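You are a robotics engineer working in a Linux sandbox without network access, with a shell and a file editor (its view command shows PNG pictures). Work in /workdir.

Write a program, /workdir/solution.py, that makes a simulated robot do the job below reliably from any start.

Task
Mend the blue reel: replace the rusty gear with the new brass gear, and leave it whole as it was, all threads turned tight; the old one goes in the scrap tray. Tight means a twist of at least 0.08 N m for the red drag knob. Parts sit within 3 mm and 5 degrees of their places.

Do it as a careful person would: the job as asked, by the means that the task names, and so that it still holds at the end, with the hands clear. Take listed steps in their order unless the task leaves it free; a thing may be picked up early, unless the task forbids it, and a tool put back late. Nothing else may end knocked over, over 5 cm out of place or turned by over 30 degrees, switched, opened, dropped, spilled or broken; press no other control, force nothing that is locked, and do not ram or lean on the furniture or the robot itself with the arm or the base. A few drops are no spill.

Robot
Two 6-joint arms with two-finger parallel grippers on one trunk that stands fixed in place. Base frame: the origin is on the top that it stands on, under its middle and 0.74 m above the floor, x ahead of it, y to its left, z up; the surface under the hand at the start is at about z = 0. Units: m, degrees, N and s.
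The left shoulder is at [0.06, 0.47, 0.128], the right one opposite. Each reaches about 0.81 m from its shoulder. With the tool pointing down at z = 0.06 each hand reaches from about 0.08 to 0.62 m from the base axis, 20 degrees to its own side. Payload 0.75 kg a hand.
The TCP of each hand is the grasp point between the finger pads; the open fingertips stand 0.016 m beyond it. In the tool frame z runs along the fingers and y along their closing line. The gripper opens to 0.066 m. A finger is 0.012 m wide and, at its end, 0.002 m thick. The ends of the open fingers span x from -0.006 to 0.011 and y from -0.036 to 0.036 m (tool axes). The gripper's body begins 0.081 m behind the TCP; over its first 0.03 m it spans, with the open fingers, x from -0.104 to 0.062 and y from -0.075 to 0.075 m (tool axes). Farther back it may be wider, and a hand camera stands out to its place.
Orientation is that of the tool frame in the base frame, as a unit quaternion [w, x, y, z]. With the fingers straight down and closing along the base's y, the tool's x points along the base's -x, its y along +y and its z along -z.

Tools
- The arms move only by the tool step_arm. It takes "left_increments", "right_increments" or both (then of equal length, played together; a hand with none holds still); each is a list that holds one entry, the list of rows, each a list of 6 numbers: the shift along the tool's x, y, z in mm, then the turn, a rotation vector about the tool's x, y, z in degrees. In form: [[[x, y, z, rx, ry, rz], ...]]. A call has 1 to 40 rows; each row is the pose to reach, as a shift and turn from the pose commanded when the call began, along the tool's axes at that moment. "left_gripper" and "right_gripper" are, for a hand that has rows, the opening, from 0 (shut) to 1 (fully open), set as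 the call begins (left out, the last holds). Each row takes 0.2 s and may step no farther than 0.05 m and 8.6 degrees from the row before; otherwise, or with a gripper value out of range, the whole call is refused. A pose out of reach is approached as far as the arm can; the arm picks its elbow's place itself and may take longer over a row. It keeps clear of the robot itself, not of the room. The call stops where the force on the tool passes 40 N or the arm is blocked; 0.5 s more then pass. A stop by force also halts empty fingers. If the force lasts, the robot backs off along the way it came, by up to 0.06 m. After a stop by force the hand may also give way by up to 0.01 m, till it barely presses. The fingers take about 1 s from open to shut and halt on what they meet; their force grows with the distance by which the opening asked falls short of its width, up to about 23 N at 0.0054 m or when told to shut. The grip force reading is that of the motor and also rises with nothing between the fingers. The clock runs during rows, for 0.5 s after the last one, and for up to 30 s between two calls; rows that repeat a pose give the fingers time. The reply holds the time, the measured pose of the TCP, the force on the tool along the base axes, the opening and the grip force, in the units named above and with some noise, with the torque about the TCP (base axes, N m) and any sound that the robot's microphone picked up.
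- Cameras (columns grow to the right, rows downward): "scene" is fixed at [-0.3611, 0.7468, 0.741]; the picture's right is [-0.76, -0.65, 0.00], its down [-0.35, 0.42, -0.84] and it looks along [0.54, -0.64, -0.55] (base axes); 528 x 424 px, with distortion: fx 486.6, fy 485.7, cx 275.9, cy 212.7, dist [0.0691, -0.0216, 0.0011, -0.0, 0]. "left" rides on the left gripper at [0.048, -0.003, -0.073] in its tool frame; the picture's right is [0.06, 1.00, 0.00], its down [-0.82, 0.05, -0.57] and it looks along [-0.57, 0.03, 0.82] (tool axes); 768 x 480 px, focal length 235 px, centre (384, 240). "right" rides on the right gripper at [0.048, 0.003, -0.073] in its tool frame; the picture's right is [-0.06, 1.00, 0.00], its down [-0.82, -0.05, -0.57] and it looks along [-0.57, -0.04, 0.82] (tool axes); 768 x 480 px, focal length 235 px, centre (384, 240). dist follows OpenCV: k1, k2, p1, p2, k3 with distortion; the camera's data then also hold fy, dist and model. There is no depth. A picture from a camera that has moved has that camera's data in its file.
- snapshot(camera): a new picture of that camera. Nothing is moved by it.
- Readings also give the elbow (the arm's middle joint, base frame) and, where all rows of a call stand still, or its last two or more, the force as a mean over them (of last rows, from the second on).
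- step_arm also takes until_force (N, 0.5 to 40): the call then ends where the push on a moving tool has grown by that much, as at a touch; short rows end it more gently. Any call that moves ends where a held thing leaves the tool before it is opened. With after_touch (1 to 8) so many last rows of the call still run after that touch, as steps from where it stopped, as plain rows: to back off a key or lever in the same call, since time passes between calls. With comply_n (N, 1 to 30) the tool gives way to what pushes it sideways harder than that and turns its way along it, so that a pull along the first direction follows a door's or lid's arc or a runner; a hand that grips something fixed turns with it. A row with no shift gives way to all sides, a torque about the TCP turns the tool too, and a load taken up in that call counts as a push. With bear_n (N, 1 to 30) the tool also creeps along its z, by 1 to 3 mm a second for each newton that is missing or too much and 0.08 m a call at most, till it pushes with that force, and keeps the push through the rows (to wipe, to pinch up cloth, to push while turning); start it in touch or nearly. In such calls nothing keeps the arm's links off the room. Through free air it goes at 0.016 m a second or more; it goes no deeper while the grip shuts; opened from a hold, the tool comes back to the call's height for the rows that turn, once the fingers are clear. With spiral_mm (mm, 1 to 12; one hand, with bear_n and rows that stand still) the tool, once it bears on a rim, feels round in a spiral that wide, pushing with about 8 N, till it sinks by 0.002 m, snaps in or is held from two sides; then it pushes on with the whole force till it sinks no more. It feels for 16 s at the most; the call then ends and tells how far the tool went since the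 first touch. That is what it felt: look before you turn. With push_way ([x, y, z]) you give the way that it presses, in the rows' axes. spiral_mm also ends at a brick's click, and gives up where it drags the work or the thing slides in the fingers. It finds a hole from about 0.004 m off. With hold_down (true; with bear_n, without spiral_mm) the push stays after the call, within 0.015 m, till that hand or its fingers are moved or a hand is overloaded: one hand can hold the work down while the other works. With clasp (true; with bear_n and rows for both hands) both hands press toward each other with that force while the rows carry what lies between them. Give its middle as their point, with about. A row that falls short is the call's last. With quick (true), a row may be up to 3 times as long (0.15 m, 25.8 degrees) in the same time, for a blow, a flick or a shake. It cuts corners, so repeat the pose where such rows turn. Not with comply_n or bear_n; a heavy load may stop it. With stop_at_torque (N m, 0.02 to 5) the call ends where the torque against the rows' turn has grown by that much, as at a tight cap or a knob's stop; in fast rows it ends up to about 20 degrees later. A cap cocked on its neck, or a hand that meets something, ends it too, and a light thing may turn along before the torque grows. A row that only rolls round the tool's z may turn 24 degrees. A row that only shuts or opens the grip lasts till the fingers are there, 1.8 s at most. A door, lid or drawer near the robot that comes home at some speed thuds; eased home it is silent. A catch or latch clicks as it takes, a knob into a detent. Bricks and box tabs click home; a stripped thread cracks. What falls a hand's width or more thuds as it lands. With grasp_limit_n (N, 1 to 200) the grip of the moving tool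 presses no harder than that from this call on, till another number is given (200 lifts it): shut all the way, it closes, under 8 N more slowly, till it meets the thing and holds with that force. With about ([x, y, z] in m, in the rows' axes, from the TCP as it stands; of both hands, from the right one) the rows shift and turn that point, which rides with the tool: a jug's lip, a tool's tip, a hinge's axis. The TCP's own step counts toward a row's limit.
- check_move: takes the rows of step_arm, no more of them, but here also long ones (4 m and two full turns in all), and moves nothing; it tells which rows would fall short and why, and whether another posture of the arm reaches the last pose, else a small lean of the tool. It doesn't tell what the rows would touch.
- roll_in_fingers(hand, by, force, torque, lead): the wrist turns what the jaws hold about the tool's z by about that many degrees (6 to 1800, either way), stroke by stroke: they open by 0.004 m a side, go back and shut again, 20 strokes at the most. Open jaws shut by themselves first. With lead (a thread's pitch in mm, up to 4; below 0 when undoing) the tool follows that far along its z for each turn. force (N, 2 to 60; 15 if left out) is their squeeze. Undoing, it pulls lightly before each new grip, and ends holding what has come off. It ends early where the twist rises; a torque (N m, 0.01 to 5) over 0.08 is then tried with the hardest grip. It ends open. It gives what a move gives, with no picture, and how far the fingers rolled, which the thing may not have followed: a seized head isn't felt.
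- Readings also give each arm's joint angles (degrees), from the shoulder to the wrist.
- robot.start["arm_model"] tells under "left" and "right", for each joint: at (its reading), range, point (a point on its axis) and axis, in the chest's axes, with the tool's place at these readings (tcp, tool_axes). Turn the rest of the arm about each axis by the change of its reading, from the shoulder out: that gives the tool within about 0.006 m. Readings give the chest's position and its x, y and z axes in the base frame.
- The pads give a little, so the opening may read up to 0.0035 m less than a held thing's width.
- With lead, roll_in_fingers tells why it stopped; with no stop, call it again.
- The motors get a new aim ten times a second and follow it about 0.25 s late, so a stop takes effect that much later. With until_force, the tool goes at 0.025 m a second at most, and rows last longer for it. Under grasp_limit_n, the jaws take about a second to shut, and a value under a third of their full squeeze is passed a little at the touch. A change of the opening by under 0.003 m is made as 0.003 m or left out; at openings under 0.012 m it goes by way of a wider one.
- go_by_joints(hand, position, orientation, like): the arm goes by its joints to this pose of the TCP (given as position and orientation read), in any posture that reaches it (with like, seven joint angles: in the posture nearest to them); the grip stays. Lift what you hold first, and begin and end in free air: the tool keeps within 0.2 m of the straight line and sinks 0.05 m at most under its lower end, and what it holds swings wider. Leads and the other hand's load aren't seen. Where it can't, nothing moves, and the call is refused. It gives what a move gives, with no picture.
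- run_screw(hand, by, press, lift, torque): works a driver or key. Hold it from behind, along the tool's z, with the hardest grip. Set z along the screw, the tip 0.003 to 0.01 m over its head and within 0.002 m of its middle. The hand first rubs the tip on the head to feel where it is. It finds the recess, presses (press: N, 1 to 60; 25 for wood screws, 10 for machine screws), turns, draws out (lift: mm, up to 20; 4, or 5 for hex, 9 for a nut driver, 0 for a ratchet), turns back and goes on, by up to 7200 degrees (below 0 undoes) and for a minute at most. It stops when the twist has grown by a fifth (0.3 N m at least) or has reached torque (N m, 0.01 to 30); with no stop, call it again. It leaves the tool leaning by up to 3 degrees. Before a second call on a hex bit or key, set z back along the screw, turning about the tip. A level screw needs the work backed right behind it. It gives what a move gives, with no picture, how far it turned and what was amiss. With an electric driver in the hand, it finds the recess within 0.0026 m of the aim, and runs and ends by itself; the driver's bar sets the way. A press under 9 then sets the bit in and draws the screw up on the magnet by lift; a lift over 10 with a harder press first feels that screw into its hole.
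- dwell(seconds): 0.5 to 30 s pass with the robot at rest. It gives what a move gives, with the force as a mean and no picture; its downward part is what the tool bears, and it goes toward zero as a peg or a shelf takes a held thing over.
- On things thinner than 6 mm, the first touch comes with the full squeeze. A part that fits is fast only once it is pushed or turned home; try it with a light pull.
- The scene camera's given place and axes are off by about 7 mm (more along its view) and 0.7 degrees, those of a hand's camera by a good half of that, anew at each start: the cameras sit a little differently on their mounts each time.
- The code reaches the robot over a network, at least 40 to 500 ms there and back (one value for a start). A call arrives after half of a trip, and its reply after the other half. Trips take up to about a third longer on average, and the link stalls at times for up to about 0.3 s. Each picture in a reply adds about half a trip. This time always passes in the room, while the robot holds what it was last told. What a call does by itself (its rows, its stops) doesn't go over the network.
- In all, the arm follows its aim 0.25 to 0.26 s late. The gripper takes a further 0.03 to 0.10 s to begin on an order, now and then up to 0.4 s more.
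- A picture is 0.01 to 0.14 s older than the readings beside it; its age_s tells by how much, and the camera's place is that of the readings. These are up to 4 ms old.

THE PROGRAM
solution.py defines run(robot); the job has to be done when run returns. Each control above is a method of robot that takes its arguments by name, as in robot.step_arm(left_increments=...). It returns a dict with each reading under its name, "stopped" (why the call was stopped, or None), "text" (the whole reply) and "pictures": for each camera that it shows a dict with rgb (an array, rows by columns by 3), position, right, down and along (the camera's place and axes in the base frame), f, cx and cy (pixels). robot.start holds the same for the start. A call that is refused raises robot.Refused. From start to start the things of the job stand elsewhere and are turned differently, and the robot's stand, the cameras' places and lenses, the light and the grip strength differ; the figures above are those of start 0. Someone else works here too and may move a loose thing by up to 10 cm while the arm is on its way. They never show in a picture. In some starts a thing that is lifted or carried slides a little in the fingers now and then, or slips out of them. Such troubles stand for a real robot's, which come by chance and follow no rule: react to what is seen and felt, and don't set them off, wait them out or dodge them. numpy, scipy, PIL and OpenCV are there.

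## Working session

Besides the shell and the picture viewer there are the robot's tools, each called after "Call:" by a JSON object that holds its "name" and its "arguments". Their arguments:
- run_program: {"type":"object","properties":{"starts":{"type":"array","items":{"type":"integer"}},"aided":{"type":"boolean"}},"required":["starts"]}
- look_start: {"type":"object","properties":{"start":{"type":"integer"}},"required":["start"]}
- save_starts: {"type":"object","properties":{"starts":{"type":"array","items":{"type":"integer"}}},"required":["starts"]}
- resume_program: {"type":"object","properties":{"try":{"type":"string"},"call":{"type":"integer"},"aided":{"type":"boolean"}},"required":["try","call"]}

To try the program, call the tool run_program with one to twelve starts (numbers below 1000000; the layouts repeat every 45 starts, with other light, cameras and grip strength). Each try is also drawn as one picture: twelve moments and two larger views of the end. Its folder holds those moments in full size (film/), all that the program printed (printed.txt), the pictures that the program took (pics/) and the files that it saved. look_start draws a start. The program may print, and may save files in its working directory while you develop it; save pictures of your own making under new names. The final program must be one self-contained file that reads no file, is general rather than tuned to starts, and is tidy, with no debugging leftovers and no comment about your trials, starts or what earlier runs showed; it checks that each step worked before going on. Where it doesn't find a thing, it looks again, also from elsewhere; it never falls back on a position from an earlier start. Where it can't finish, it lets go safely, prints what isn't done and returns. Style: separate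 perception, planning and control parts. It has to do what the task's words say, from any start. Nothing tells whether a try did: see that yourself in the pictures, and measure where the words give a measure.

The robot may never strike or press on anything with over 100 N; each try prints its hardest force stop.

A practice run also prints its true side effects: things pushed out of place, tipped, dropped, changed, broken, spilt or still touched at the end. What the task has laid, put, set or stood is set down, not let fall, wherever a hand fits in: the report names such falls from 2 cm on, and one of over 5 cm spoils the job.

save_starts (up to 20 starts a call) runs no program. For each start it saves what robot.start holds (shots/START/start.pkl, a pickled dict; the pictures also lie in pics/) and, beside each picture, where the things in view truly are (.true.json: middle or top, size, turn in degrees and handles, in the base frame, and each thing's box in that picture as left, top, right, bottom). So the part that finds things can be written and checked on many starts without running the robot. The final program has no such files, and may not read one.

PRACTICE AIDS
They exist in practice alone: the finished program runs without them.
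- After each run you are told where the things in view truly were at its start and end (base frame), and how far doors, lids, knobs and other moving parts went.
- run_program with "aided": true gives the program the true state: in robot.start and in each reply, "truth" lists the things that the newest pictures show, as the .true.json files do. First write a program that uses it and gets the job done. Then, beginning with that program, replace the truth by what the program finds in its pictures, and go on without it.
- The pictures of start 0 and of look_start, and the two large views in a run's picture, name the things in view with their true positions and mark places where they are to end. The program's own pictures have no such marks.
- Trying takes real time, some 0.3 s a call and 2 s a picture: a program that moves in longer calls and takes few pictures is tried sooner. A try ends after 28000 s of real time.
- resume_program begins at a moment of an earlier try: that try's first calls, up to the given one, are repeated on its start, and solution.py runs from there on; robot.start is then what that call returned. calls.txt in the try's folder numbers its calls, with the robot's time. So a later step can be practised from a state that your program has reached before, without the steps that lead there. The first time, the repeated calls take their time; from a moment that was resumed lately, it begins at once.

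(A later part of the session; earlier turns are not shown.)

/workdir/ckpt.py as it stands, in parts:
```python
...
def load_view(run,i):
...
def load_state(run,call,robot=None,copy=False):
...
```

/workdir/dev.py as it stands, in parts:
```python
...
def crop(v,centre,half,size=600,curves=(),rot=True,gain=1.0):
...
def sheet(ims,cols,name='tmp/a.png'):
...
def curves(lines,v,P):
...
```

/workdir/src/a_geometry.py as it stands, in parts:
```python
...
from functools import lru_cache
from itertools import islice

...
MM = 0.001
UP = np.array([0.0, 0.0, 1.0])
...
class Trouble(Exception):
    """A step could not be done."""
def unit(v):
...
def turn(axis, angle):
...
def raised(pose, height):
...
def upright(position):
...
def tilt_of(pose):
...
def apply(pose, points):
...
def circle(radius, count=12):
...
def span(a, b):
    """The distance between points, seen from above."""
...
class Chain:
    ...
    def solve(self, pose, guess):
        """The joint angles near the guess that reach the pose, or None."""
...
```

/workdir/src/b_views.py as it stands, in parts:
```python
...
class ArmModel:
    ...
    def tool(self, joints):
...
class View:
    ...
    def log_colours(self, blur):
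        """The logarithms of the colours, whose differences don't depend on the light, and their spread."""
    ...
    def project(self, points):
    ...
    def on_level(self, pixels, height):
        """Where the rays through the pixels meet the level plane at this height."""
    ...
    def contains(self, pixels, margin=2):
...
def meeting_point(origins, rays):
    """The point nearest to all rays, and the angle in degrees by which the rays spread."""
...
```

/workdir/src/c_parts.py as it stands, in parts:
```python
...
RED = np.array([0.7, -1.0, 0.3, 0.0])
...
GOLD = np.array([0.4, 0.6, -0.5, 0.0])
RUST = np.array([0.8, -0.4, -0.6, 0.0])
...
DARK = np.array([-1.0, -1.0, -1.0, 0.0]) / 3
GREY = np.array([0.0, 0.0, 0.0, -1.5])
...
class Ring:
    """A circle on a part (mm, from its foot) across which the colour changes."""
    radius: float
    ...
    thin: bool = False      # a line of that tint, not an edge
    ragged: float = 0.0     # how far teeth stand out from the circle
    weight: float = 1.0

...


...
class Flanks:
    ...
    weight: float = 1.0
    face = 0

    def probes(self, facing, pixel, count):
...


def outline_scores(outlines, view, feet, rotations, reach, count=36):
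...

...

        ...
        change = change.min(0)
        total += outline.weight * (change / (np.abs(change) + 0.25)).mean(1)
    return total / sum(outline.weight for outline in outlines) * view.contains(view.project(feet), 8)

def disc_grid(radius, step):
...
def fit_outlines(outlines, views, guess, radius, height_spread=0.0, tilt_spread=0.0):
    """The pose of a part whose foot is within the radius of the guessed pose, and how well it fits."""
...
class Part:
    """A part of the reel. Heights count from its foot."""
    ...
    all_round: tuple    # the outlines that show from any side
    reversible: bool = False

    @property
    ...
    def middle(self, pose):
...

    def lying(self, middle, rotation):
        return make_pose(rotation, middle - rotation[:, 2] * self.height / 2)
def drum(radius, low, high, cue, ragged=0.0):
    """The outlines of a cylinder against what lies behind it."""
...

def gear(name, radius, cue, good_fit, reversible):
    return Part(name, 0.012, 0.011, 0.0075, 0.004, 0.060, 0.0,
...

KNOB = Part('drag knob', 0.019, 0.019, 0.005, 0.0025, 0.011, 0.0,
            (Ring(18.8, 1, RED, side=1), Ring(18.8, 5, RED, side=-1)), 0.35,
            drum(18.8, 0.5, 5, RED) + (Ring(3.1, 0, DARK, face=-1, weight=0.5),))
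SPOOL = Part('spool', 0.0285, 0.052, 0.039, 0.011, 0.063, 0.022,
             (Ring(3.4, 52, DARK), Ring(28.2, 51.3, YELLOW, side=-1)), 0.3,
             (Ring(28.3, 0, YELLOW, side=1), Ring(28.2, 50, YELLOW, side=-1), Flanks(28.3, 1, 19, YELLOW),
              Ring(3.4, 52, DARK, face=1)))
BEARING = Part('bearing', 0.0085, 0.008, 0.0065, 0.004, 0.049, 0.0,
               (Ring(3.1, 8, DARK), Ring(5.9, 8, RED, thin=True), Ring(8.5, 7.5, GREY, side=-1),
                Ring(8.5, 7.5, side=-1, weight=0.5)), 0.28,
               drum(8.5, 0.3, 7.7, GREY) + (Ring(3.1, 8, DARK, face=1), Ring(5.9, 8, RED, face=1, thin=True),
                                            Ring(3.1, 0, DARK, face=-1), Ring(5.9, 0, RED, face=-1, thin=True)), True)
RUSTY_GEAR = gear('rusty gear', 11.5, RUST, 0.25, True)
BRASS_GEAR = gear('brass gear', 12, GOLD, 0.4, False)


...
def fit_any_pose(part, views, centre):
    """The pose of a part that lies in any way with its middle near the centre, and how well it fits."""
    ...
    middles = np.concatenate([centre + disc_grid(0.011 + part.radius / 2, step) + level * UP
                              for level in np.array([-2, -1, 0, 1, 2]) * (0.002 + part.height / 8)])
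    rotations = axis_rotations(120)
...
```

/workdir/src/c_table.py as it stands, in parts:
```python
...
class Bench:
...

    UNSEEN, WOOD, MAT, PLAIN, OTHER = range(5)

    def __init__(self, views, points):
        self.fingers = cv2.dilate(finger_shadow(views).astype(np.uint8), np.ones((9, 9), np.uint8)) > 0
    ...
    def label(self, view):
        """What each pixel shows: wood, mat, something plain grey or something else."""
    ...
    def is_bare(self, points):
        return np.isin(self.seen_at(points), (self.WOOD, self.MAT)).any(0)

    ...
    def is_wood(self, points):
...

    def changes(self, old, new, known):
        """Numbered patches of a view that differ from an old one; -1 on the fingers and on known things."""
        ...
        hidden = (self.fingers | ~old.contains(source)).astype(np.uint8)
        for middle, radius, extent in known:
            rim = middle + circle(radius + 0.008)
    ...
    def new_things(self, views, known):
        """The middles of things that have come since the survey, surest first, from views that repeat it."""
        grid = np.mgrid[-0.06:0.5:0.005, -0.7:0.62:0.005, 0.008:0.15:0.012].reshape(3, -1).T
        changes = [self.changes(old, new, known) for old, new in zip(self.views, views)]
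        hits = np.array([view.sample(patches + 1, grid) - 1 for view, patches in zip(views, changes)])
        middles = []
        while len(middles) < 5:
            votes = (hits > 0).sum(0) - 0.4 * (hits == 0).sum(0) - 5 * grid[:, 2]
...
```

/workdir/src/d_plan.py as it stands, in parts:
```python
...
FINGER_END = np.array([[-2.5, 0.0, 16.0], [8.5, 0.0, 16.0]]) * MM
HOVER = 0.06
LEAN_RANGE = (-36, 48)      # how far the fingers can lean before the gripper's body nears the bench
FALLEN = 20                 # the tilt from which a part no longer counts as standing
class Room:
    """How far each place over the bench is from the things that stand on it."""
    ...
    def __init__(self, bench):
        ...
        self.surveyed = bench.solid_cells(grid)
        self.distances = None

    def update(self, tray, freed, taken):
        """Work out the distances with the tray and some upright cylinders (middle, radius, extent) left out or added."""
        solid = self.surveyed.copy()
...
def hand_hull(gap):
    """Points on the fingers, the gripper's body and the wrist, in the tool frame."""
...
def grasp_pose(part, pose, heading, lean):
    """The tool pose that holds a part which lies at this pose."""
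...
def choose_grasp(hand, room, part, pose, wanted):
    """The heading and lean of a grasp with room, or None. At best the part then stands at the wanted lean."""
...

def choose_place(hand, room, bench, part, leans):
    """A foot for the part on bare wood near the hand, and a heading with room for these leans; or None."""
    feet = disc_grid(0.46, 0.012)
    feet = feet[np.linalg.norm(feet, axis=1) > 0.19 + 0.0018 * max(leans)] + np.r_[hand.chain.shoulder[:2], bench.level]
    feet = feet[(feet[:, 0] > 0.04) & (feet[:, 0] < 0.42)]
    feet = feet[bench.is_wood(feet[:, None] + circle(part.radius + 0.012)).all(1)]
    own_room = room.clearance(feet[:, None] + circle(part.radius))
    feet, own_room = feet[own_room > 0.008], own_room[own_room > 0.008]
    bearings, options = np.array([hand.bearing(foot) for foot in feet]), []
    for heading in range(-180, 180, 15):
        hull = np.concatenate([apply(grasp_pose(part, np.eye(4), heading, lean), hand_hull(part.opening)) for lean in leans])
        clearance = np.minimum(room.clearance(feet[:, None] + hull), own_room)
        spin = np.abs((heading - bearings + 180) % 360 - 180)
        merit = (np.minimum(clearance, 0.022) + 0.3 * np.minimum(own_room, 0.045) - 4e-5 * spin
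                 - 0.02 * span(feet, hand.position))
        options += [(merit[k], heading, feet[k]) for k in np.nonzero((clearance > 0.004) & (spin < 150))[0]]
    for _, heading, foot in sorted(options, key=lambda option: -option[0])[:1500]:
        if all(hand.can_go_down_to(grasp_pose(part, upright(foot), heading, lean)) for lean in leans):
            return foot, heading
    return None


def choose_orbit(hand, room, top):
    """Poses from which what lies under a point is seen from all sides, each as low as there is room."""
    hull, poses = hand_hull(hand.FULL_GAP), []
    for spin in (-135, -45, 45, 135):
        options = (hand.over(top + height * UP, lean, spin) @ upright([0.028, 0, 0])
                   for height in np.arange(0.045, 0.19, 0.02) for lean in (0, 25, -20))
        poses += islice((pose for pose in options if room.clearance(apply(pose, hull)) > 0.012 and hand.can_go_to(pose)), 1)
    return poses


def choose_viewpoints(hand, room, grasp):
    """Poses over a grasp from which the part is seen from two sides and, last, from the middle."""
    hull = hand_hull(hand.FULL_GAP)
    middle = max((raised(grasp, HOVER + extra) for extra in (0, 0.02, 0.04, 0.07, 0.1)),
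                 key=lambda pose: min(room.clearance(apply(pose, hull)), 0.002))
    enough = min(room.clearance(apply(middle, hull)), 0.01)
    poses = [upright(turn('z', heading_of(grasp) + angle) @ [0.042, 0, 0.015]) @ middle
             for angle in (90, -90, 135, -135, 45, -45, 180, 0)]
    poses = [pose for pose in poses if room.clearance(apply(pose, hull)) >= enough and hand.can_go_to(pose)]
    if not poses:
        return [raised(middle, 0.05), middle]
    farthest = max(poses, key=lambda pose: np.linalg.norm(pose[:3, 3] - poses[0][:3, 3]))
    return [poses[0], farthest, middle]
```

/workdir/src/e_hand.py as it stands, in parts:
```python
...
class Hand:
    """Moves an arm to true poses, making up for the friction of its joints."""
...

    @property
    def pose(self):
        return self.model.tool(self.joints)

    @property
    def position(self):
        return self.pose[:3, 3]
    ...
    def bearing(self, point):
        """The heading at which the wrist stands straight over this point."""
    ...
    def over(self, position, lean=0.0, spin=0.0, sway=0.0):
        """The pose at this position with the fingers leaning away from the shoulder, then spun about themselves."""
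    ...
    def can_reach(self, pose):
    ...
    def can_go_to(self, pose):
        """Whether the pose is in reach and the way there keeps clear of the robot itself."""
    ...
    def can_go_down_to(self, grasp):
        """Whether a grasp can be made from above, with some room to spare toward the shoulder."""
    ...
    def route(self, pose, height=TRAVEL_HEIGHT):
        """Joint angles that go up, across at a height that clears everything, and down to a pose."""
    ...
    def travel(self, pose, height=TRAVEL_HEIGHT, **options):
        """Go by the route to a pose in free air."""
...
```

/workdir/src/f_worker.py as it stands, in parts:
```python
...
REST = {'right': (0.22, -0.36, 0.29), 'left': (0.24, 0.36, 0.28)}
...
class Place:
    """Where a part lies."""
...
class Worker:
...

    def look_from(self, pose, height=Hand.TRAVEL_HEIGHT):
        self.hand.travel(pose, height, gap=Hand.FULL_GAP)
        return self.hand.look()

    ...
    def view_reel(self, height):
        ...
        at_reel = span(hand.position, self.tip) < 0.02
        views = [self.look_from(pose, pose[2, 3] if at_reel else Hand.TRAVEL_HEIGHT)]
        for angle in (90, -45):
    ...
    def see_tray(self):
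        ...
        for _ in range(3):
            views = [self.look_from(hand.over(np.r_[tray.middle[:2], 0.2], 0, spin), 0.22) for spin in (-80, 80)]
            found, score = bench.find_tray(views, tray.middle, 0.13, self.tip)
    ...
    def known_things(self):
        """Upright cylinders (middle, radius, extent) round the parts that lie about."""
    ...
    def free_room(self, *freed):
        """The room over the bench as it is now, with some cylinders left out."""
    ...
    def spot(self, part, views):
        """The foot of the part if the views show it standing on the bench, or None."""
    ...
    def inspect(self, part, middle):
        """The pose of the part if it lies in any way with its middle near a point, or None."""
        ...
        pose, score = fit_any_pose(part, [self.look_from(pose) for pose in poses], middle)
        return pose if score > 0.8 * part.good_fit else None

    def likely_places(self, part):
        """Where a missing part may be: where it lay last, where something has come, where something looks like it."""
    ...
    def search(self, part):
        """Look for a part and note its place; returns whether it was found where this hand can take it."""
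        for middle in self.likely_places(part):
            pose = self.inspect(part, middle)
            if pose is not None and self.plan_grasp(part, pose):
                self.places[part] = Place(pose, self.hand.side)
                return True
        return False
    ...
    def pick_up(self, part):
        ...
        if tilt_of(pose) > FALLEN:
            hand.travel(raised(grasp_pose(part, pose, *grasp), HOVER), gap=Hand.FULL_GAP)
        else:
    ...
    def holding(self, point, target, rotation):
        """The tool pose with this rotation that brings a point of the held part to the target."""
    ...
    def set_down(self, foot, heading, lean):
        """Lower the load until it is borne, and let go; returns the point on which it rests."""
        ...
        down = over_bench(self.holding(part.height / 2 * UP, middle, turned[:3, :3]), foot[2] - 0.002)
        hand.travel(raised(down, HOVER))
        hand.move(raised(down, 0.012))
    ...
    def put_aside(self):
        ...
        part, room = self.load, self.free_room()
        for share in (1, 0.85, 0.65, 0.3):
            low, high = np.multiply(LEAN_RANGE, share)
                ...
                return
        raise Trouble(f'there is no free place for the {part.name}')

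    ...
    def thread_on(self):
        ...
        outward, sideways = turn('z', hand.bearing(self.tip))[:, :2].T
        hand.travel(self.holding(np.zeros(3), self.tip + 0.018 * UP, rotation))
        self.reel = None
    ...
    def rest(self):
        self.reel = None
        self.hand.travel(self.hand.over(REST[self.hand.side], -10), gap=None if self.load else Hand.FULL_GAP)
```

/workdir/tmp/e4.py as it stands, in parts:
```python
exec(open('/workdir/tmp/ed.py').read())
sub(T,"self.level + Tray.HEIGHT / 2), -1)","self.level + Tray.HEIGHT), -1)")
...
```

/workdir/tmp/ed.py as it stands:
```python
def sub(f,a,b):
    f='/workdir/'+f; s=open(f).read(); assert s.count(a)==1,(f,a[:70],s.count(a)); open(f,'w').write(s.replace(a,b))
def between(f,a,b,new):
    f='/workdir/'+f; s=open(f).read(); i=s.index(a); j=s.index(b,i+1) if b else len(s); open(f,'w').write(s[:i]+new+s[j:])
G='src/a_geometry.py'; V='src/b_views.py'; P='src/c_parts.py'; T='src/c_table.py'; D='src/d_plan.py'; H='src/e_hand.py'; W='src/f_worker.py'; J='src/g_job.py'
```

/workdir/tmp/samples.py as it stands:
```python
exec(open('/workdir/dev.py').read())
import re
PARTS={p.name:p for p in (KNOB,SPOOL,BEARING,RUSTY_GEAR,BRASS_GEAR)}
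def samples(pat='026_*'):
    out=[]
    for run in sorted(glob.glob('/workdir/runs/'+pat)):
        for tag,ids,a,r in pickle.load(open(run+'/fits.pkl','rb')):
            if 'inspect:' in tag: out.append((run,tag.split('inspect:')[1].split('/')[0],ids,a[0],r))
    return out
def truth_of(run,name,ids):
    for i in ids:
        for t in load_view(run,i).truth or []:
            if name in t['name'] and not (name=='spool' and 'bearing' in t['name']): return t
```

```bash
cd /workdir && cat > tmp/e5.py <<'E'
exec(open('/workdir/tmp/ed.py').read())
sub(P,"""    ragged: float = 0.0     # how far""","""    absent: bool = False    # it counts in favour if nothing shows there
    ragged: float = 0.0     # how far""")
sub(P,"    face = 0\n","    face, absent = 0, False\n")
sub(P,"""        total += outline.weight * (change / (np.abs(change) + 0.25)).mean(1)
""","""        fit = (change / (np.abs(change) + 0.25)).mean(1)
        total += outline.weight * (0.3 - fit if outline.absent else fit)
""")
between(P,"def gear(name","KNOB = Part",'''def gear(name, radius, cue, good_fit, marks, reversible):
    return Part(name, 0.012, 0.011, 0.0075, 0.004, 0.060, 0.0,
                (Ring(3.1, 11, DARK), Ring(radius, 8, cue, ragged=0.9, weight=1.5)), good_fit,
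                drum(radius, 0, 8.5, cue, 0.9) + (Ring(2.9, 10.5, DARK, face=1), Ring(2.9, 0, DARK, face=-1)) + marks,
                reversible)


''')
sub(P,"""RUSTY_GEAR = gear('rusty gear', 11.5, RUST, 0.25, True)
BRASS_GEAR = gear('brass gear', 12, GOLD, 0.4, False)
""","""HUB = (Ring(7.2, 9.5, face=1, thin=True, weight=1.5), Ring(7.2, -1, face=-1, thin=True, absent=True, weight=1.5))
RUSTY_GEAR = gear('rusty gear', 11.5, RUST, 0.25, (), True)
BRASS_GEAR = gear('brass gear', 12, GOLD, 0.4, HUB, False)
""")
E
python3 tmp/e5.py
cat > tmp/q.py <<'E'
exec(open('/workdir/tmp/samples.py').read())
ims=[]
for run,name,ids,c,r in samples():
    if name=='brass gear':
        V=[load_view(run,i) for i in ids]; p,s=fit_any_pose(BRASS_GEAR,V,c)
        q=BRASS_GEAR.lying(BRASS_GEAR.middle(p)-p[:3,2]*0.0025,p[:3,:3]@turn('x',180))
        print(run[-2:],f'{tilt_of(p):.0f} {s:.3f} flipped {fit_outlines(BRASS_GEAR.all_round,V,q,0.002,0.002,5)[1]:.3f}',end=' | ')
    if name=='bearing':
        for i in ids[:3]:
            v=load_view(run,i); f=unit(v.position-r[0][:3,3])@r[0][:3,:3]
            ims.append(crop(v,BEARING.middle(r[0]),18,200,gain=1.2)); ims.append(crop(v,BEARING.middle(r[0]),18,200,curves([o for o in BEARING.all_round if not o.face or o.face*f[2]>0.3],v,r[0]),gain=1.2))
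sheet(ims,6)
E
python3 tmp/q.py
```

```text
61 3 0.540 flipped 0.483 | 61 88 0.429 flipped 0.286 | 61 178 0.529 flipped 0.444 | 62 4 0.527 flipped 0.473 | 62 88 0.443 flipped 0.313 | 62 178 0.532 flipped 0.439 | 64 2 0.505 flipped 0.459 | 64 89 0.449 flipped 0.243 | 64 177 0.509 flipped 0.420 | 65 6 0.520 flipped 0.449 | 65 87 0.474 flipped 0.250 | 65 176 0.521 flipped 0.432 | 66 2 0.515 flipped 0.484 | 66 88 0.458 flipped 0.260 | 67 4 0.506 flipped 0.472 | 67 88 0.453 flipped 0.390 | 67 178 0.514 flipped 0.420 | 
```

View /workdir/tmp/a.png

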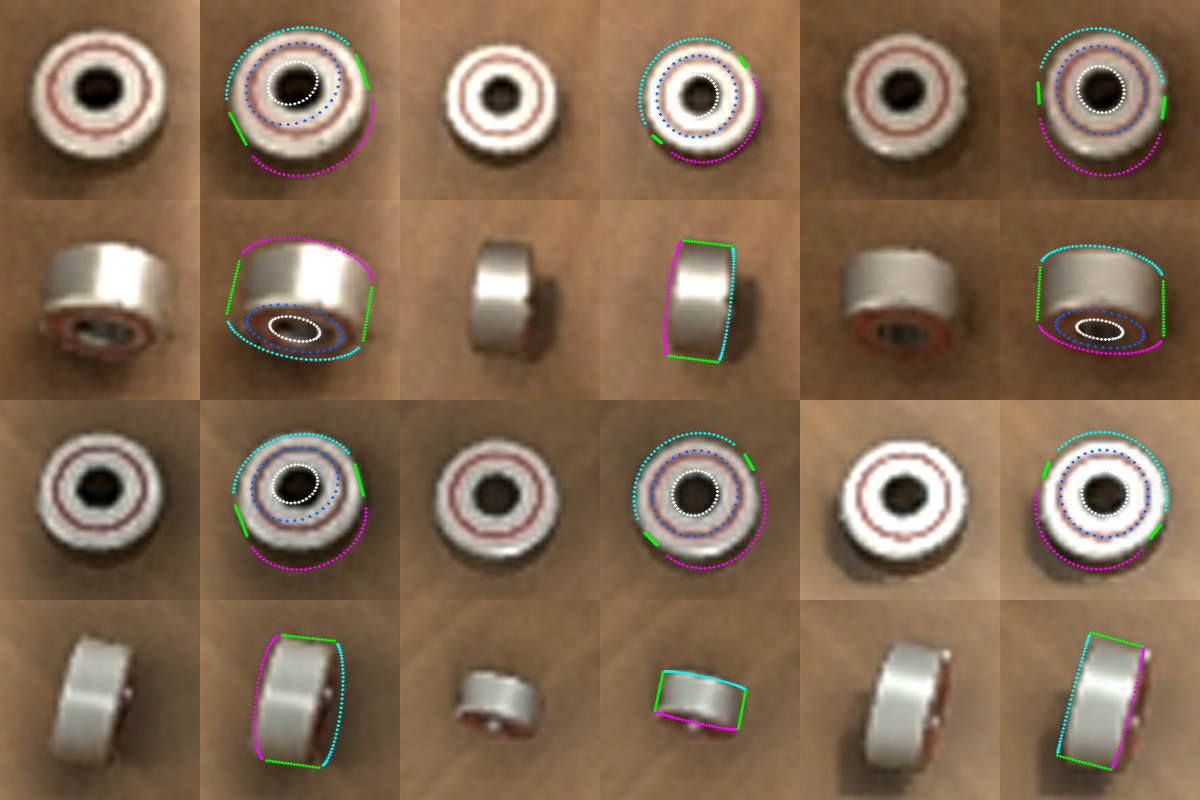

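```bash
cd /workdir && cat > tmp/e6.py <<'E'
exec(open('/workdir/tmp/ed.py').read())
sub(P,"0.3 - fit if outline.absent","0.25 - fit if outline.absent")
sub(P,'''    def lying(self''','''    @property
    def righting(self):
        """The tilt from which it still falls back onto its foot."""
        return np.degrees(np.arctan2(self.radius, self.height / 2)) - 8

    def lying(self''')
between(D,"def choose_place","def choose_orbit",'''def choose_place(hand, room, bench, part, leans):
    """A foot for the part on bare wood near the hand, and a heading with room for these leans; or None."""
    shoulder = np.r_[hand.chain.shoulder[:2], bench.level]
    feet = shoulder + disc_grid(0.46, 0.012)
    feet = feet[(feet[:, 0] > 0.04) & (feet[:, 0] < 0.42) & (span(feet, shoulder) > 0.19)]
    feet = feet[bench.is_wood(feet[:, None] + circle(part.radius + 0.012)).all(1)]
    own_room = room.clearance(feet[:, None] + circle(part.radius))
    feet, own_room = feet[own_room > 0.008], own_room[own_room > 0.008]
    bearings, options = np.array([hand.bearing(foot) for foot in feet]), []
    for heading in range(-180, 180, 15):
        hull = np.concatenate([apply(grasp_pose(part, np.eye(4), heading, lean), hand_hull(part.opening)) for lean in leans])
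        clearance = np.minimum(room.clearance(feet[:, None] + hull), own_room)
        spin = np.abs((heading - bearings + 180) % 360 - 180)
        toward_shoulder = np.max([lean * np.cos(np.radians(spin)) for lean in leans], 0)
        usable = (clearance > 0.004) & (spin < 150) & (span(feet, shoulder) > 0.19 + 0.0018 * toward_shoulder)
        merit = (np.minimum(clearance, 0.022) + 0.3 * np.minimum(own_room, 0.045) - 4e-5 * spin
                 - 0.02 * span(feet, hand.position))
        options += [(merit[k], heading, feet[k]) for k in np.nonzero(usable)[0]]
    for _, heading, foot in sorted(options, key=lambda option: -option[0])[:1500]:
        if all(hand.can_go_down_to(grasp_pose(part, upright(foot), heading, lean)) for lean in leans):
            return foot, heading
    return None


def righting_leans(part, standing_lean, wanted):
    """Pairs of leans at which to set a held part down and to take it anew; those that right it soonest come first."""
    leans = [np.clip(standing_lean, *np.multiply(LEAN_RANGE, share)) for share in (1, 0.75, 0.5, 0)]
    other_way = LEAN_RANGE[0] if standing_lean > 0 else LEAN_RANGE[1]
    pairs = [(lean, wanted) for lean in leans if abs(standing_lean - lean) < part.righting]
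    pairs += [(lean, other_way * share) for share in (1, 0.75, 0) for lean in leans]
    return list(dict.fromkeys(pairs))


''')
between(W,"        for share in (1, 0.85, 0.65, 0.3)","        raise Trouble(f'there is no free place",'''        for leans in righting_leans(part, self.held_lean, self.lean):
            if spot := choose_place(self.hand, room, self.bench, part, set(leans)):
                foot = self.set_down(*spot, leans[0])
                if abs(self.held_lean - leans[0]) < FALLEN:
                    self.places[part] = Place(upright(foot), self.hand.side, spot[1] if leans[1] == self.lean else None)
                return
''')
E
python3 tmp/e6.py
cat > tmp/off.py <<'E'
exec(open('/workdir/tmp/samples.py').read())
class Stub:
    class Refused(Exception): pass
    def check_move(s,**k): return {'text':''}
def state(run,call=None):
    run='/workdir/runs/'+run
    if call is None: call=max(int(f[:-4]) for f in os.listdir(run+'/ck'))
    job=load_state(run,call,Stub())['job']
    for w in (job.right,job.left):
        if w.bench: w.room=Room(w.bench)
    return job
E
cat > tmp/q.py <<'E'
exec(open('/workdir/tmp/off.py').read())
for n in (60,65,66,67,62,64):
    job=state(f'026_start{n}'); w=job.right; out=[]
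    for keep in (0,1):
        if not keep: pl=dict(w.places); w.places.clear()
        else: w.places.update({k:x for k,x in pl.items() if k in (SPOOL,BEARING)})
        room=w.free_room(); t0=time.time()
        for leans in ((-36,48),(-18,48),(0,48),(0,-36),(24,-36)):
            r=choose_place(w.hand,room,w.bench,KNOB,set(leans)); out.append('-' if r is None else f'{(r[0][:2]*1e2).round()}{r[1]}')
        out.append(f'{time.time()-t0:.0f}s')
    print(n,*out)
E
python3 tmp/q.py
```

```text
60 [ 28. -43.]120 [ 28. -43.]120 [ 29. -46.]120 [ 26. -42.]-60 [ 24. -36.]-75 2s [ 30. -48.]120 [ 29. -46.]120 [ 29. -46.]120 [ 32. -49.]-60 [ 32. -51.]-45 2s
65 - [ 29. -51.]135 [ 23. -18.]60 [ 25. -47.]-45 [ 29. -51.]-45 2s - [ 29. -51.]135 [ 23. -18.]60 [ 25. -47.]-45 [ 29. -51.]-45 2s
66 - - [  5. -27.]-180 [ 28. -48.]-45 [  7. -27.]-15 2s - - [  5. -27.]-180 [ 28. -48.]-45 [  7. -27.]-15 2s
67 [ 24. -39.]-60 [ 24. -39.]-60 [ 24. -40.]-75 [ 25. -42.]-45 [ 24. -39.]-60 2s - [ 29. -45.]120 [ 29. -45.]120 [ 28. -45.]-45 [ 28. -45.]-45 2s
62 [ 26. -30.]90 [ 19. -28.]120 [ 25. -37.]-75 [ 25. -30.]90 [ 25. -23.]-90 3s [ 28. -40.]-75 [ 28. -36.]90 [ 28. -36.]90 [ 24. -35.]-75 [ 24. -35.]-75 2s
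64 [ 25. -37.]-60 [ 24. -34.]105 [ 24. -34.]105 [ 26. -42.]-45 [ 24. -36.]-60 2s - [ 25. -41.]120 [ 25. -40.]120 [ 26. -41.]-60 [ 26. -42.]-60 2s
```

```bash
cd /workdir && cat > tmp/chg.py <<'E'
exec(open('/workdir/tmp/off.py').read())
def revisit(run,w):
    m=[l for l in open('/workdir/runs/'+run+'/log.txt') if 'new_things' in l]
    for l in m:
        V=[load_view('/workdir/runs/'+run,i) for i in eval(re.search(r'views (\[.*?\])',l).group(1))]
        if V[0].tag.startswith(w.hand.side): return V
if __name__=='__main__' and len(sys.argv)>1:
  for n in range(60,68):
    run=f'026_start{n}'; R='/workdir/runs/'+run; call=max(int(f[:-4]) for f in os.listdir(R+'/ck')); job=load_state(R,call,Stub())['job']
    th={}
    for i in sorted(int(f[:-4]) for f in os.listdir(R+'/views'))[-45:]:
        for t in load_view(R,i).truth or []:
            if any(k in t['name'] for k in ('gear','spool','knob')): th[t['name']]=np.array(t['centre'])
    for w in (job.right,job.left):
        V=revisit(run,w); t0=time.time(); M=w.bench.new_things(V,[(w.tip-0.027*UP,SPOOL.radius,0.037)]); out=[]
        for m in M:
            k=min(th,key=lambda k:np.linalg.norm(th[k]-m)); d=(m-th[k])*1e3
            out.append(f"{k.split()[0 if 'gear' in k else -1]}{d.round().astype(int)}" if np.linalg.norm(d)<30 else f'??{(m*1e3).round().astype(int)}')
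        print(n,w.hand.side[0],*out,f'{time.time()-t0:.1f}s')
E
python3 tmp/chg.py go
```

```text
60 r spool[ 4  3 -7] bearing[8 0 2] brass[-6  5  3] brass[ 13   5 -12] ??[213 -33  37] 0.9s
60 l ??[199 -26   5] ??[188 -55  63] brass[-5 -8 -4] rusty[-24 -13  -8] ??[ 228 -288   -4] 1.0s
61 r spool[-7 -9 -8] bearing[-3  0  7] ??[196 -32  42] brass[-10  -5  -4] ??[221 -59  57] 0.8s
61 l brass[ -1  -1 -11] ??[210 -18   8] ??[198 -50  63] ??[234 119   4] spool[-4 24  8] 1.0s
62 r spool[5 0 7] ??[ 206 -339    3] brass[-5  2 -3] ??[204  -5   2] ??[241 138  13] 0.8s
62 l brass[ 8 -1 -1] ??[221 -22   7] ??[208 -51  65] ??[255 143   1] ??[ 238 -202   40] 1.0s
63 r ??[ 174 -186    3] ??[ 221 -191   -2] knob[  4   0 -10] ??[201 -25  31] ??[224 -45  38] 0.8s
63 l ??[219 -20   7] ??[208 -49  65] ??[ 233 -182   12] knob[ 9 -2 -2] spool[ 3  7 -3] 0.9s
64 r spool[  8  23 -10] rusty[ 2  1 -1] ??[213  31  13] brass[-1 15 -8] ??[197   3  62] 0.8s
64 l ??[218  35  13] spool[ 10 -15 -23] ??[209   6  69] ??[238 337   6] bearing[ 7 10  6] 0.9s
65 r knob[-1  2 -9] spool[ 4 -4 -8] bearing[-1  3 -1] ??[200 -27  38] ??[261 110   8] 0.9s
65 l ??[220 -19   7] ??[ 283 -140   -9] ??[271 115   5] brass[ 5 -1  1] ??[207 -47  66] 1.0s
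66 r spool[  6  -4 -13] knob[ 0 -3 -4] bearing[-4  1 -1] ??[326  85   4] ??[200 -51  66] 0.9s
66 l ??[ 272 -169    1] ??[219 -16  10] ??[336  92   5] brass[ 4  3 -3] ??[204 -55  55] 1.0s
67 r spool[ 7  1 -2] knob[ 5 -4 -3] ??[222  16  16] bearing[ 3 -3 -2] rusty[ 1 -3 -3] 0.8s
67 l ??[198  21   4] ??[185  -6  63] ??[ 217 -281   14] brass[ -9 -16  -8] ??[134 329   7] 1.0s
```

```bash
cd /workdir && cat > tmp/q.py <<'E'
import sys; sys.argv=sys.argv[:1]
exec(open('/workdir/tmp/chg.py').read())
ims=[]
for n,side,idx in ((60,'right',(0,2)),(64,'right',(0,3)),(62,'left',(2,4))):
    run=f'026_start{n}'; R='/workdir/runs/'+run; call=max(int(f[:-4]) for f in os.listdir(R+'/ck')); job=load_state(R,call,Stub())['job']
    w=getattr(job,side); V=revisit(run,w)
    for i in idx:
        p=w.bench.changes(w.bench.views[i],V[i],[(w.tip-0.027*UP,SPOOL.radius,0.037)]); im=V[i].rgb.copy()
        e=cv2.morphologyEx((p>0).astype(np.uint8),cv2.MORPH_GRADIENT,np.ones((2,2),np.uint8))>0; im[e]=(0,255,255); im[p<0]//=2; ims.append(im[:400,30:730])
sheet(ims,2)
E
python3 tmp/q.py
```

```text
(no output)
```

View /workdir/tmp/a.png

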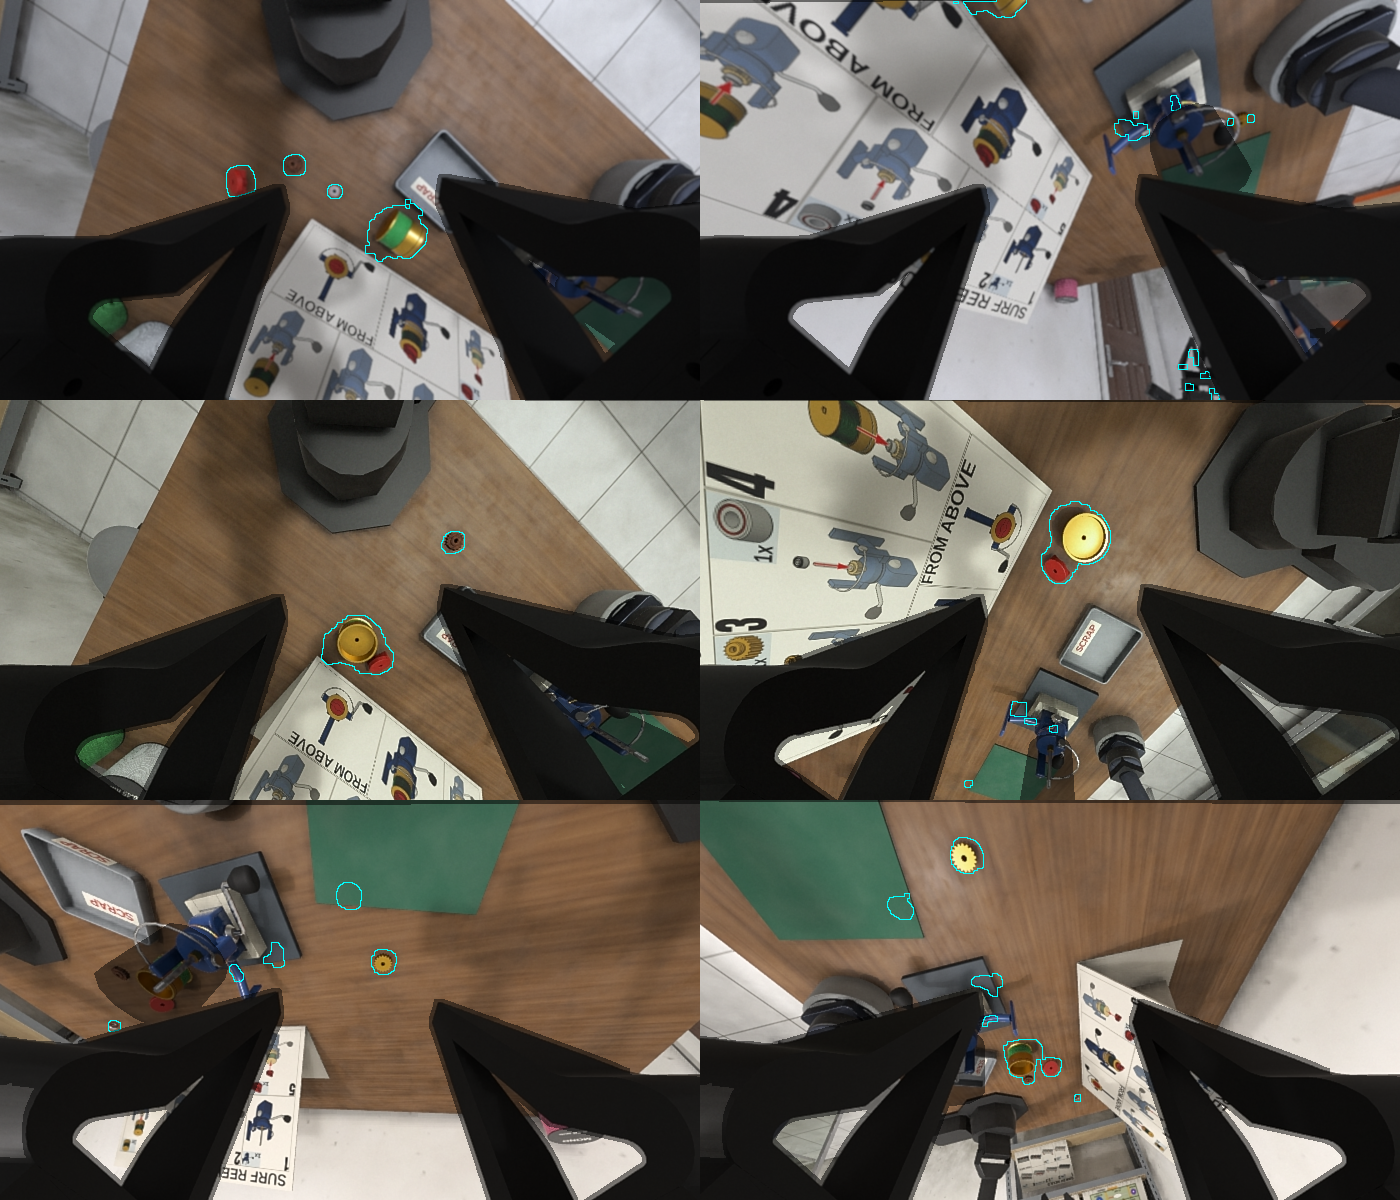

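```bash
cd /workdir && cat > tmp/e7.py <<'E'
exec(open('/workdir/tmp/ed.py').read())
between(T,"    def changes(self","        for middle, radius, extent in known",'''    def changes(self, sight, new, known):
        """Numbered patches where something has come since an old sight; -1 on the fingers and on known things."""
        old, old_labels = sight
        pixels = np.moveaxis(np.indices(new.rgb.shape[:2])[::-1], 0, -1)
        source = old.project(new.on_level(pixels, self.level)).astype(np.float32)
        before, now = cv2.remap(old.log_colours(0.8), source, None, cv2.INTER_LINEAR), new.log_colours(0.8)
        now, near = now - np.median(now - before, axis=(0, 1)), np.ones((5, 5), np.uint8)
        changed = np.maximum(now - cv2.dilate(before, near), cv2.erode(before, near) - now).max(-1) > 0.15
        shaded = np.ptp((now - before)[..., :3], axis=-1) < 0.12
        uncovered = ~np.isin(cv2.remap(old_labels, source, None, cv2.INTER_NEAREST), self.BARE)
        changed &= ~(np.isin(self.label(new), self.BARE) & (shaded | uncovered))
        hidden = (self.fingers | ~old.contains(source)).astype(np.uint8)
''')
sub(T,"[self.changes(old, new, known) for old, new in zip(self.views, views)]","[self.changes(sight, view, known) for sight, view in zip(self.sights, views)]")
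s=open('/workdir/'+T).read().replace("(self.WOOD, self.MAT))","self.BARE)"); open('/workdir/'+T,'w').write(s)
sub(T,"""PLAIN, OTHER = range(5)
""","""PLAIN, OTHER = range(5)
    BARE = (WOOD, MAT)
""")
E
python3 tmp/e7.py; python3 tmp/chg.py go
cat > tmp/q.py <<'E'
exec(open('/workdir/tmp/samples.py').read())
S=samples(); seen={}
for run,name,ids,c,r in S:
    key=(name,int(round(tilt_of(r[0])/45)))
    if seen.get(key,0)>=1: continue
    seen[key]=1; V=[load_view(run,i) for i in ids]; t0=time.time()
    print(run[-2:],key,*[f'{k[:5]} {fit_any_pose(p,V,c)[1]:.2f}' for k,p in PARTS.items()],f'{(time.time()-t0)/5:.1f}s')
E
python3 tmp/q.py
```

```text
60 r spool[ 0  6 11] bearing[ 7 -1  4] ??[211 -31  36] rusty[10  1  5] knob[ 9 -3  2] 1.2s
60 l ??[196 -26   7] ??[188 -55  63] brass[-6 -8 -5] spool[-21 -13  -8] ??[ 289 -523    2] 1.4s
61 r spool[-13  -9   4] bearing[-4  0  7] ??[194 -26  36] brass[-9  0 -5] ??[221 -61  62] 1.1s
61 l brass[-3 -1 -5] ??[207 -19   8] ??[198 -50  63] ??[ 260 -236   41] bearing[-2 -1  1] 1.4s
62 r spool[0 5 8] ??[ 206 -338   10] knob[ 2  7 -4] ??[202  -5   3] ??[241 140  15] 1.2s
62 l ??[216 -21   9] ??[208 -51  65] ??[253 144   8] ??[ 328 -516   11] spool[13 16 20] 1.4s
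63 r ??[ 220 -190    3] ??[ 171 -185   13] knob[1 2 1] ??[200 -21  27] ??[225 -47  44] 1.1s
63 l ??[216 -20   8] ??[208 -49  65] ??[ 229 -190    8] knob[ 7 -2  3] spool[ 2  3 -2] 1.4s
64 r spool[ 2 23  9] rusty[0 1 0] ??[211  32  14] brass[-1 15 -5] ??[197   3  62] 1.1s
64 l ??[214  36  15] spool[  7 -13 -17] ??[209   6  69] bearing[7 6 5] ??[157  15  78] 1.3s
65 r knob[-2  1 -5] spool[ 0 -5  7] bearing[-1  3  4] ??[199 -24  35] ??[224 -51  50] 1.2s
65 l ??[217 -19   7] ??[ 279 -137   -1] ??[207 -47  66] bearing[5 0 2] brass[5 2 5] 1.4s
66 r spool[ 1 -6  8] knob[-1 -3 -4] bearing[-5  1  2] ??[199 -49  64] ??[222 -49  47] 1.2s
66 l spool[ 11  -7 -18] ??[216 -17  10] brass[2 3 1] ??[204 -55  55] bearing[ 9 -1  2] 1.4s
67 r spool[ 3  3 14] knob[ 3 -4 -3] ??[219  13  22] bearing[ 2 -3  3] rusty[ 2 -5 -3] 1.2s
67 l ??[194  21   5] ??[185  -6  63] ??[ 214 -278   21] brass[-11 -16  -2] ??[  18 -304  -12] 1.4s
60 ('drag knob', 0) drag  0.46 spool 0.11 beari 0.11 rusty 0.27 brass 0.16 5.8s
60 ('drag knob', 3) drag  0.50 spool 0.18 beari 0.15 rusty 0.30 brass 0.21 5.9s
60 ('spool', 0) drag  0.15 spool 0.50 beari 0.07 rusty 0.16 brass 0.18 5.5s
60 ('spool', 2) drag  0.13 spool 0.34 beari 0.11 rusty 0.22 brass 0.22 5.6s
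61 ('spool', 4) drag  0.13 spool 0.52 beari 0.18 rusty 0.25 brass 0.23 5.6s
61 ('rusty gear', 0) drag  0.17 spool 0.20 beari 0.11 rusty 0.45 brass 0.17 3.1s
61 ('brass gear', 4) drag  0.15 spool 0.20 beari 0.11 rusty 0.45 brass 0.54 6.4s
61 ('brass gear', 2) drag  0.06 spool 0.13 beari 0.15 rusty 0.53 brass 0.42 6.5s
63 ('drag knob', 4) drag  0.53 spool 0.20 beari 0.14 rusty 0.23 brass 0.15 5.8s
63 ('bearing', 0) drag  0.16 spool 0.22 beari 0.43 rusty 0.20 brass 0.23 6.2s
63 ('bearing', 2) drag  0.07 spool 0.12 beari 0.29 rusty 0.11 brass 0.11 6.0s
```

```bash
cd /workdir && cat > tmp/q.py <<'E'
exec(open('/workdir/tmp/off.py').read())
def orbit(hand, room, top, spins, leans, hmax):
    hull, poses = hand_hull(hand.FULL_GAP), []
    for spin in spins:
        options = (hand.over(top + height * UP, lean, spin) @ upright([0.028, 0, 0]) for height in np.arange(0.045, hmax, 0.02) for lean in leans)
        poses += islice((pose for pose in options if room.clearance(apply(pose, hull)) > 0.012 and hand.can_reach(pose)), 1)
    return poses
for n in (62,66):
    job=state(f'026_start{n}'); job.places.clear(); w=job.right; room=w.free_room(); rows=[]
    for x in np.arange(0.02,0.36,0.04):
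        a=b=c=''
        for y in np.arange(-0.62,0.08,0.035):
            p=np.array([x,y,0.012])
            if room.clearance(p[None])<0.006: a+=' ';b+=' ';c+=' '; continue
            o=orbit(w.hand,room,p+0.008*UP,(-135,-45,45,135),(0,25,-20),0.19); a+=str(len(o))
            o=orbit(w.hand,room,p+0.008*UP,(-150,-90,-30,30,90,150),(0,25,-20),0.15); b+=str(len(o))
            g=choose_grasp(w.hand,room,BEARING,upright(p*[1,1,0]+[0,0,w.bench.level]),0); c+='-' if g is None else '0' if g[1]==0 else 'L'
        print(f'{x:.2f} |{a}|{b}|{c}|')
E
time python3 tmp/q.py; grep -B3 -A3 "SAMPLE bearing 0" runs/026_start62/log.txt | cut -c1-130
```

```text
0.02 |        000 00000   |        000 00000   |        LL0 0LLL-   |
0.06 |        24 23 000000|        04 45 000000|        LL 00 LL---L|
0.10 | 0      2 444 0    4| 0      0 666 0    3| -      L 000 L    L|
0.14 |000    2244 441    4|000    0056 631    5|---    LLL0 00L    L|
0.18 |000000444444444    4|000001335666665    5|--LLLLLLL0000LL    0|
0.22 |000003444444444    4|000003666666666    6|-LLLL000000000L    0|
0.26 |00002444444444444444|00000566666666666666|LLLL0000000000000000|
0.30 |00113444444444444444|00001466666666666666|LLL00000000000000000|
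0.34 |00202444444444444444|00001466666666666666|0000LLLLLLLLLLLL000L|
0.02 |        000000000   |        000110000   |        LL000LLL-   |
0.06 |        243232000000|        044440000000|        LL000LLL---L|
0.10 |00      2    30    1|00      0    00    1|--      L    LL    L|
0.14 |420    23 44430    4|100    02 66631    5|---    LL 0000L    L|
0.18 |200002444 44444    4|000002566 66665    6|--LLLLLL0 0000L    0|
0.22 |10102444444444444444|00000366666666643356|LLLLL000000000LLLL00|
0.26 |0100044 444444444444|0000036 666666666666|LLLL00L L0LL00000L00|
0.30 |0000044       444444|0000003       666666|LL000LL       000000|
0.34 |000012             4|000000             6|L000LL             L|
  620   < move [ 330.5 -505.1   47. ] err [ 1.4  1.2 -0.4] gap 0.0276
  620  > inspect bearing [ 326.1 -505.6    6.2] #254
  620   > free_room 
  620  SAMPLE bearing 0 55 heading -60 got None 0
  626  < travel [ 324.  -497.7   78.9] err [ 0.9  2.7 -1. ] gap 0.0656
  628  < move [ 324.7 -499.8   50.2] err [1.6 0.6 0.4] gap 0.0346
  628  > grip bearing [ 326.1 -505.6    2.2] t0.0 -60 40.8 0.0022 #256
real	0m22.801s
user	0m22.745s
sys	0m0.211s
```

```bash
cd /workdir && cat > tmp/e8.py <<'E'
exec(open('/workdir/tmp/ed.py').read())
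between(D,"def choose_orbit","def choose_viewpoints",'''def choose_orbit(hand, room, top):
    """Up to four poses with room from which what lies under a point is seen closely and from different sides."""
    hull, options, chosen = hand_hull(hand.FULL_GAP), [], []
    for lean, sway, spin, aside, back in product((0, 20, -20), (0, 20, -20), range(-150, 151, 30), (0.028, 0.0),
                                                 (0.045, 0.07, 0.1, 0.14)):
        pose = hand.over(top, lean, spin, sway) @ upright([aside, 0, -back])
        sight = apply(pose, CAMERA) - top
        if room.clearance(apply(pose, hull)) > 0.01:
            slant = np.degrees(np.arccos(unit(sight)[2]))
            blocked = room.clearance(top + np.linspace(0.15, 1, 12)[:, None] * sight) < 0
            options.append((pose, unit(sight), -200 * back - 0.3 * abs(slant - 30) - 25 * blocked - 0.05 * np.hypot(lean, sway)))

    def merit(option):
        apart = [np.degrees(np.arccos(min(option[1] @ other[1], 1))) for other in chosen]
        return option[2] + min(apart + [40])

    while options and len(chosen) < 4:
        options.sort(key=merit)
        while options and not hand.can_go_to(options[-1][0]):
            options.pop()
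        chosen += options[-1:]
        del options[-1:]
    return [pose for pose, _, _ in chosen]


def choose_height(hand, room, pose, load):
    """How high to cross over to a pose; the load's points are in the tool frame."""
    hull = np.r_[hand_hull(hand.FULL_GAP), load]

    def room_at(height):
        poses = [hand.model.tool(joints) for joints in hand.route(pose, height)]
        return min([room.clearance(apply(pose, hull)) for pose in poses if pose[2, 3] > height - 0.005] + [0.008])

    return max(hand.TRAVEL_HEIGHT + np.array([0, 0.025, 0.05]), key=room_at)


''')
sub(G,"from itertools import islice","from itertools import product")
sub(D,"HOVER = 0.06\n","CAMERA = np.array([48.0, 0.0, -73.0]) * MM\nHOVER = 0.06\n")
sub(D,"""        self.distances = None

    def update(self, tray, freed, taken):""","""        self.distances = None
        self.update(None, (), ())

    def update(self, tray, freed, taken):""")
sub(W,'''    def look_from(self, pose, height=Hand.TRAVEL_HEIGHT):
        self.hand.travel(pose, height, gap=Hand.FULL_GAP)
''','''    def travel(self, pose, height=None):
        """Go to a pose in free air, with the load or else with open fingers."""
        load = apply(self.held, circle(self.load.radius)) if self.load else np.zeros((0, 3))
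        height = height or (choose_height(self.hand, self.room, pose, load) if self.room else Hand.TRAVEL_HEIGHT)
        self.hand.travel(pose, height, gap=None if self.load else Hand.FULL_GAP)

    def look_from(self, pose, height=None):
        self.travel(pose, height)
''')
sub(W,"pose[2, 3] if at_reel else Hand.TRAVEL_HEIGHT","pose[2, 3] if at_reel else None")
sub(W,"hand.travel(raised(grasp_pose(part, pose, *grasp), HOVER), gap=Hand.FULL_GAP)","self.travel(raised(grasp_pose(part, pose, *grasp), HOVER))")
sub(W,"hand.travel(raised(down, HOVER))","self.travel(raised(down, HOVER))")
sub(W,"hand.travel(self.holding(np.zeros(3), self.tip + 0.018 * UP, rotation))","self.travel(self.holding(np.zeros(3), self.tip + 0.018 * UP, rotation))")
sub(W,"self.hand.travel(self.hand.over(REST[self.hand.side], -10), gap=None if self.load else Hand.FULL_GAP)","self.travel(self.hand.over(REST[self.hand.side], -10))")
sub(W,"np.r_[tray.middle[:2], 0.2], 0, spin), 0.22)","np.r_[tray.middle[:2], 0.22], 0, spin))")
sub(W,"pose if score > 0.8 * part.good_fit else None","pose if score > part.fair_fit else None")
sub(W,"""        for middle in self.likely_places(part):
            pose = self.inspect(part, middle)
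""","""        for middle in self.likely_places(part):
            if any(np.linalg.norm(middle - other) < radius for other, radius, _ in self.known_things()):
                continue
            pose = self.inspect(part, np.maximum(middle, [-1, -1, self.bench.level + part.height / 2]))
""")
sub(P,"""    reversible: bool = False
""","""    fair_fit: float     # the score from which those count as seen
    reversible: bool = False
""")
sub(P,"""+ marks,
                reversible)""","""+ marks,
                0.33, reversible)""")
sub(P,"face=-1, weight=0.5),))","face=-1, weight=0.5),), 0.3)")
sub(P,"Ring(3.4, 52, DARK, face=1)))","Ring(3.4, 52, DARK, face=1)), 0.27)")
sub(P,"""               drum(8.5, 0.3, 7.7, GREY) + (Ring(3.1, 8, DARK, face=1), Ring(5.9, 8, RED, face=1, thin=True),
                                            Ring(3.1, 0, DARK, face=-1), Ring(5.9, 0, RED, face=-1, thin=True)), True)""",
"""               drum(8.5, 0.3, 7.7, GREY)
               + tuple(ring for height, face in ((8, 1), (0, -1))
                       for ring in (Ring(3.1, height, DARK, face=face), Ring(5.9, height, RED, face=face, thin=True),
                                    Ring(8.4, height, side=face, face=face))), 0.23, True)""")
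sub(P,"np.array([-2, -1, 0, 1, 2]) * (0.002","np.arange(-3, 4) * (0.002")
sub(T,"len(middles) < 5","len(middles) < 6")
E
python3 tmp/e8.py; python3 tmp/names.py
cat > tmp/q.py <<'E'
exec(open('/workdir/tmp/off.py').read())
for run,name,ids,c,r in samples():
    if name=='bearing':
        p,s=fit_any_pose(BEARING,[load_view(run,i) for i in ids],c); print(f'{tilt_of(p):.0f} {s:.2f}',end=' | ')
print()
for n in (62,66):
    job=state(f'026_start{n}'); job.places.clear(); w=job.right; room=w.free_room(); t0=time.time()
    w.hand.joints=w.hand.solve(w.hand.over(w.tip+0.05*UP))
    for x in np.arange(0.02,0.42,0.05):
        a=b=c=''
        for y in np.arange(-0.62,0.08,0.05):
            p=np.array([x,y,0.012])
            if room.clearance(p[None])<0.006: a+=' ';b+=' ';c+=' '; continue
            o=choose_orbit(w.hand,room,p+0.008*UP); cams=np.array([apply(q,CAMERA) for q in o]).reshape(-1,3)
            a+=str(int(meeting_point(cams,unit(p-cams))[1]//3)) if len(o)==4 else '-'
            b+=str(int(np.linalg.norm(cams-p,axis=1).mean()*100)-13)[-1] if len(o) else '-'
            try: c+=str(int(round((choose_height(w.hand,room,w.hand.over(p+0.1*UP),circle(0.0285)+0.05*UP)-0.25)/0.025)))
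            except Trouble: c+='-'
        print(f'{x:.2f} |{a}|{b}|{c}|')
    print(time.time()-t0)
E
time python3 tmp/q.py
```

```text
undefined set()
unused {None, 'run', '_', '__init__'}
attrs? set()
long [966] 1848
14 0.46 | 87 0.30 | 11 0.48 | 79 0.38 | 
0.02 |      78 7--  |      42 399  |      21 022  |
0.07 |      8109 8745|      321 8979|      012 2210|
0.12 |--   810 9     |--   51 1     |22   10 0     |
0.17 |--- 1098999    |--9 101111    |221 000000    |
0.22 |--799999910   9|--50111111   1|2221000000   0|
0.27 |--89999109109989|--111111111111|22200000000000|
0.32 |--889899999999|62111111111111|00000000000000|
0.37 |8686         9|1733         1|1000         0|
14.72021198272705
0.02 |      7986--  |      21159-  |      221122  |
0.07 |      79987-44|      31119070|      01222221|
0.12 |5-   991098    |90   31110    |22   10000    |
0.17 |7--7898109     |009410111     |122000000     |
0.22 |4-48999910998910|9-931111112331|22210000000000|
0.27 |--778  109991099|9-413  1011211|21000  0000000|
0.32 |--666       97|--864       21|22210       00|
0.37 |----          |----          |2222          |
12.66556715965271
real	1m2.825s
user	1m2.839s
sys	0m0.259s
```

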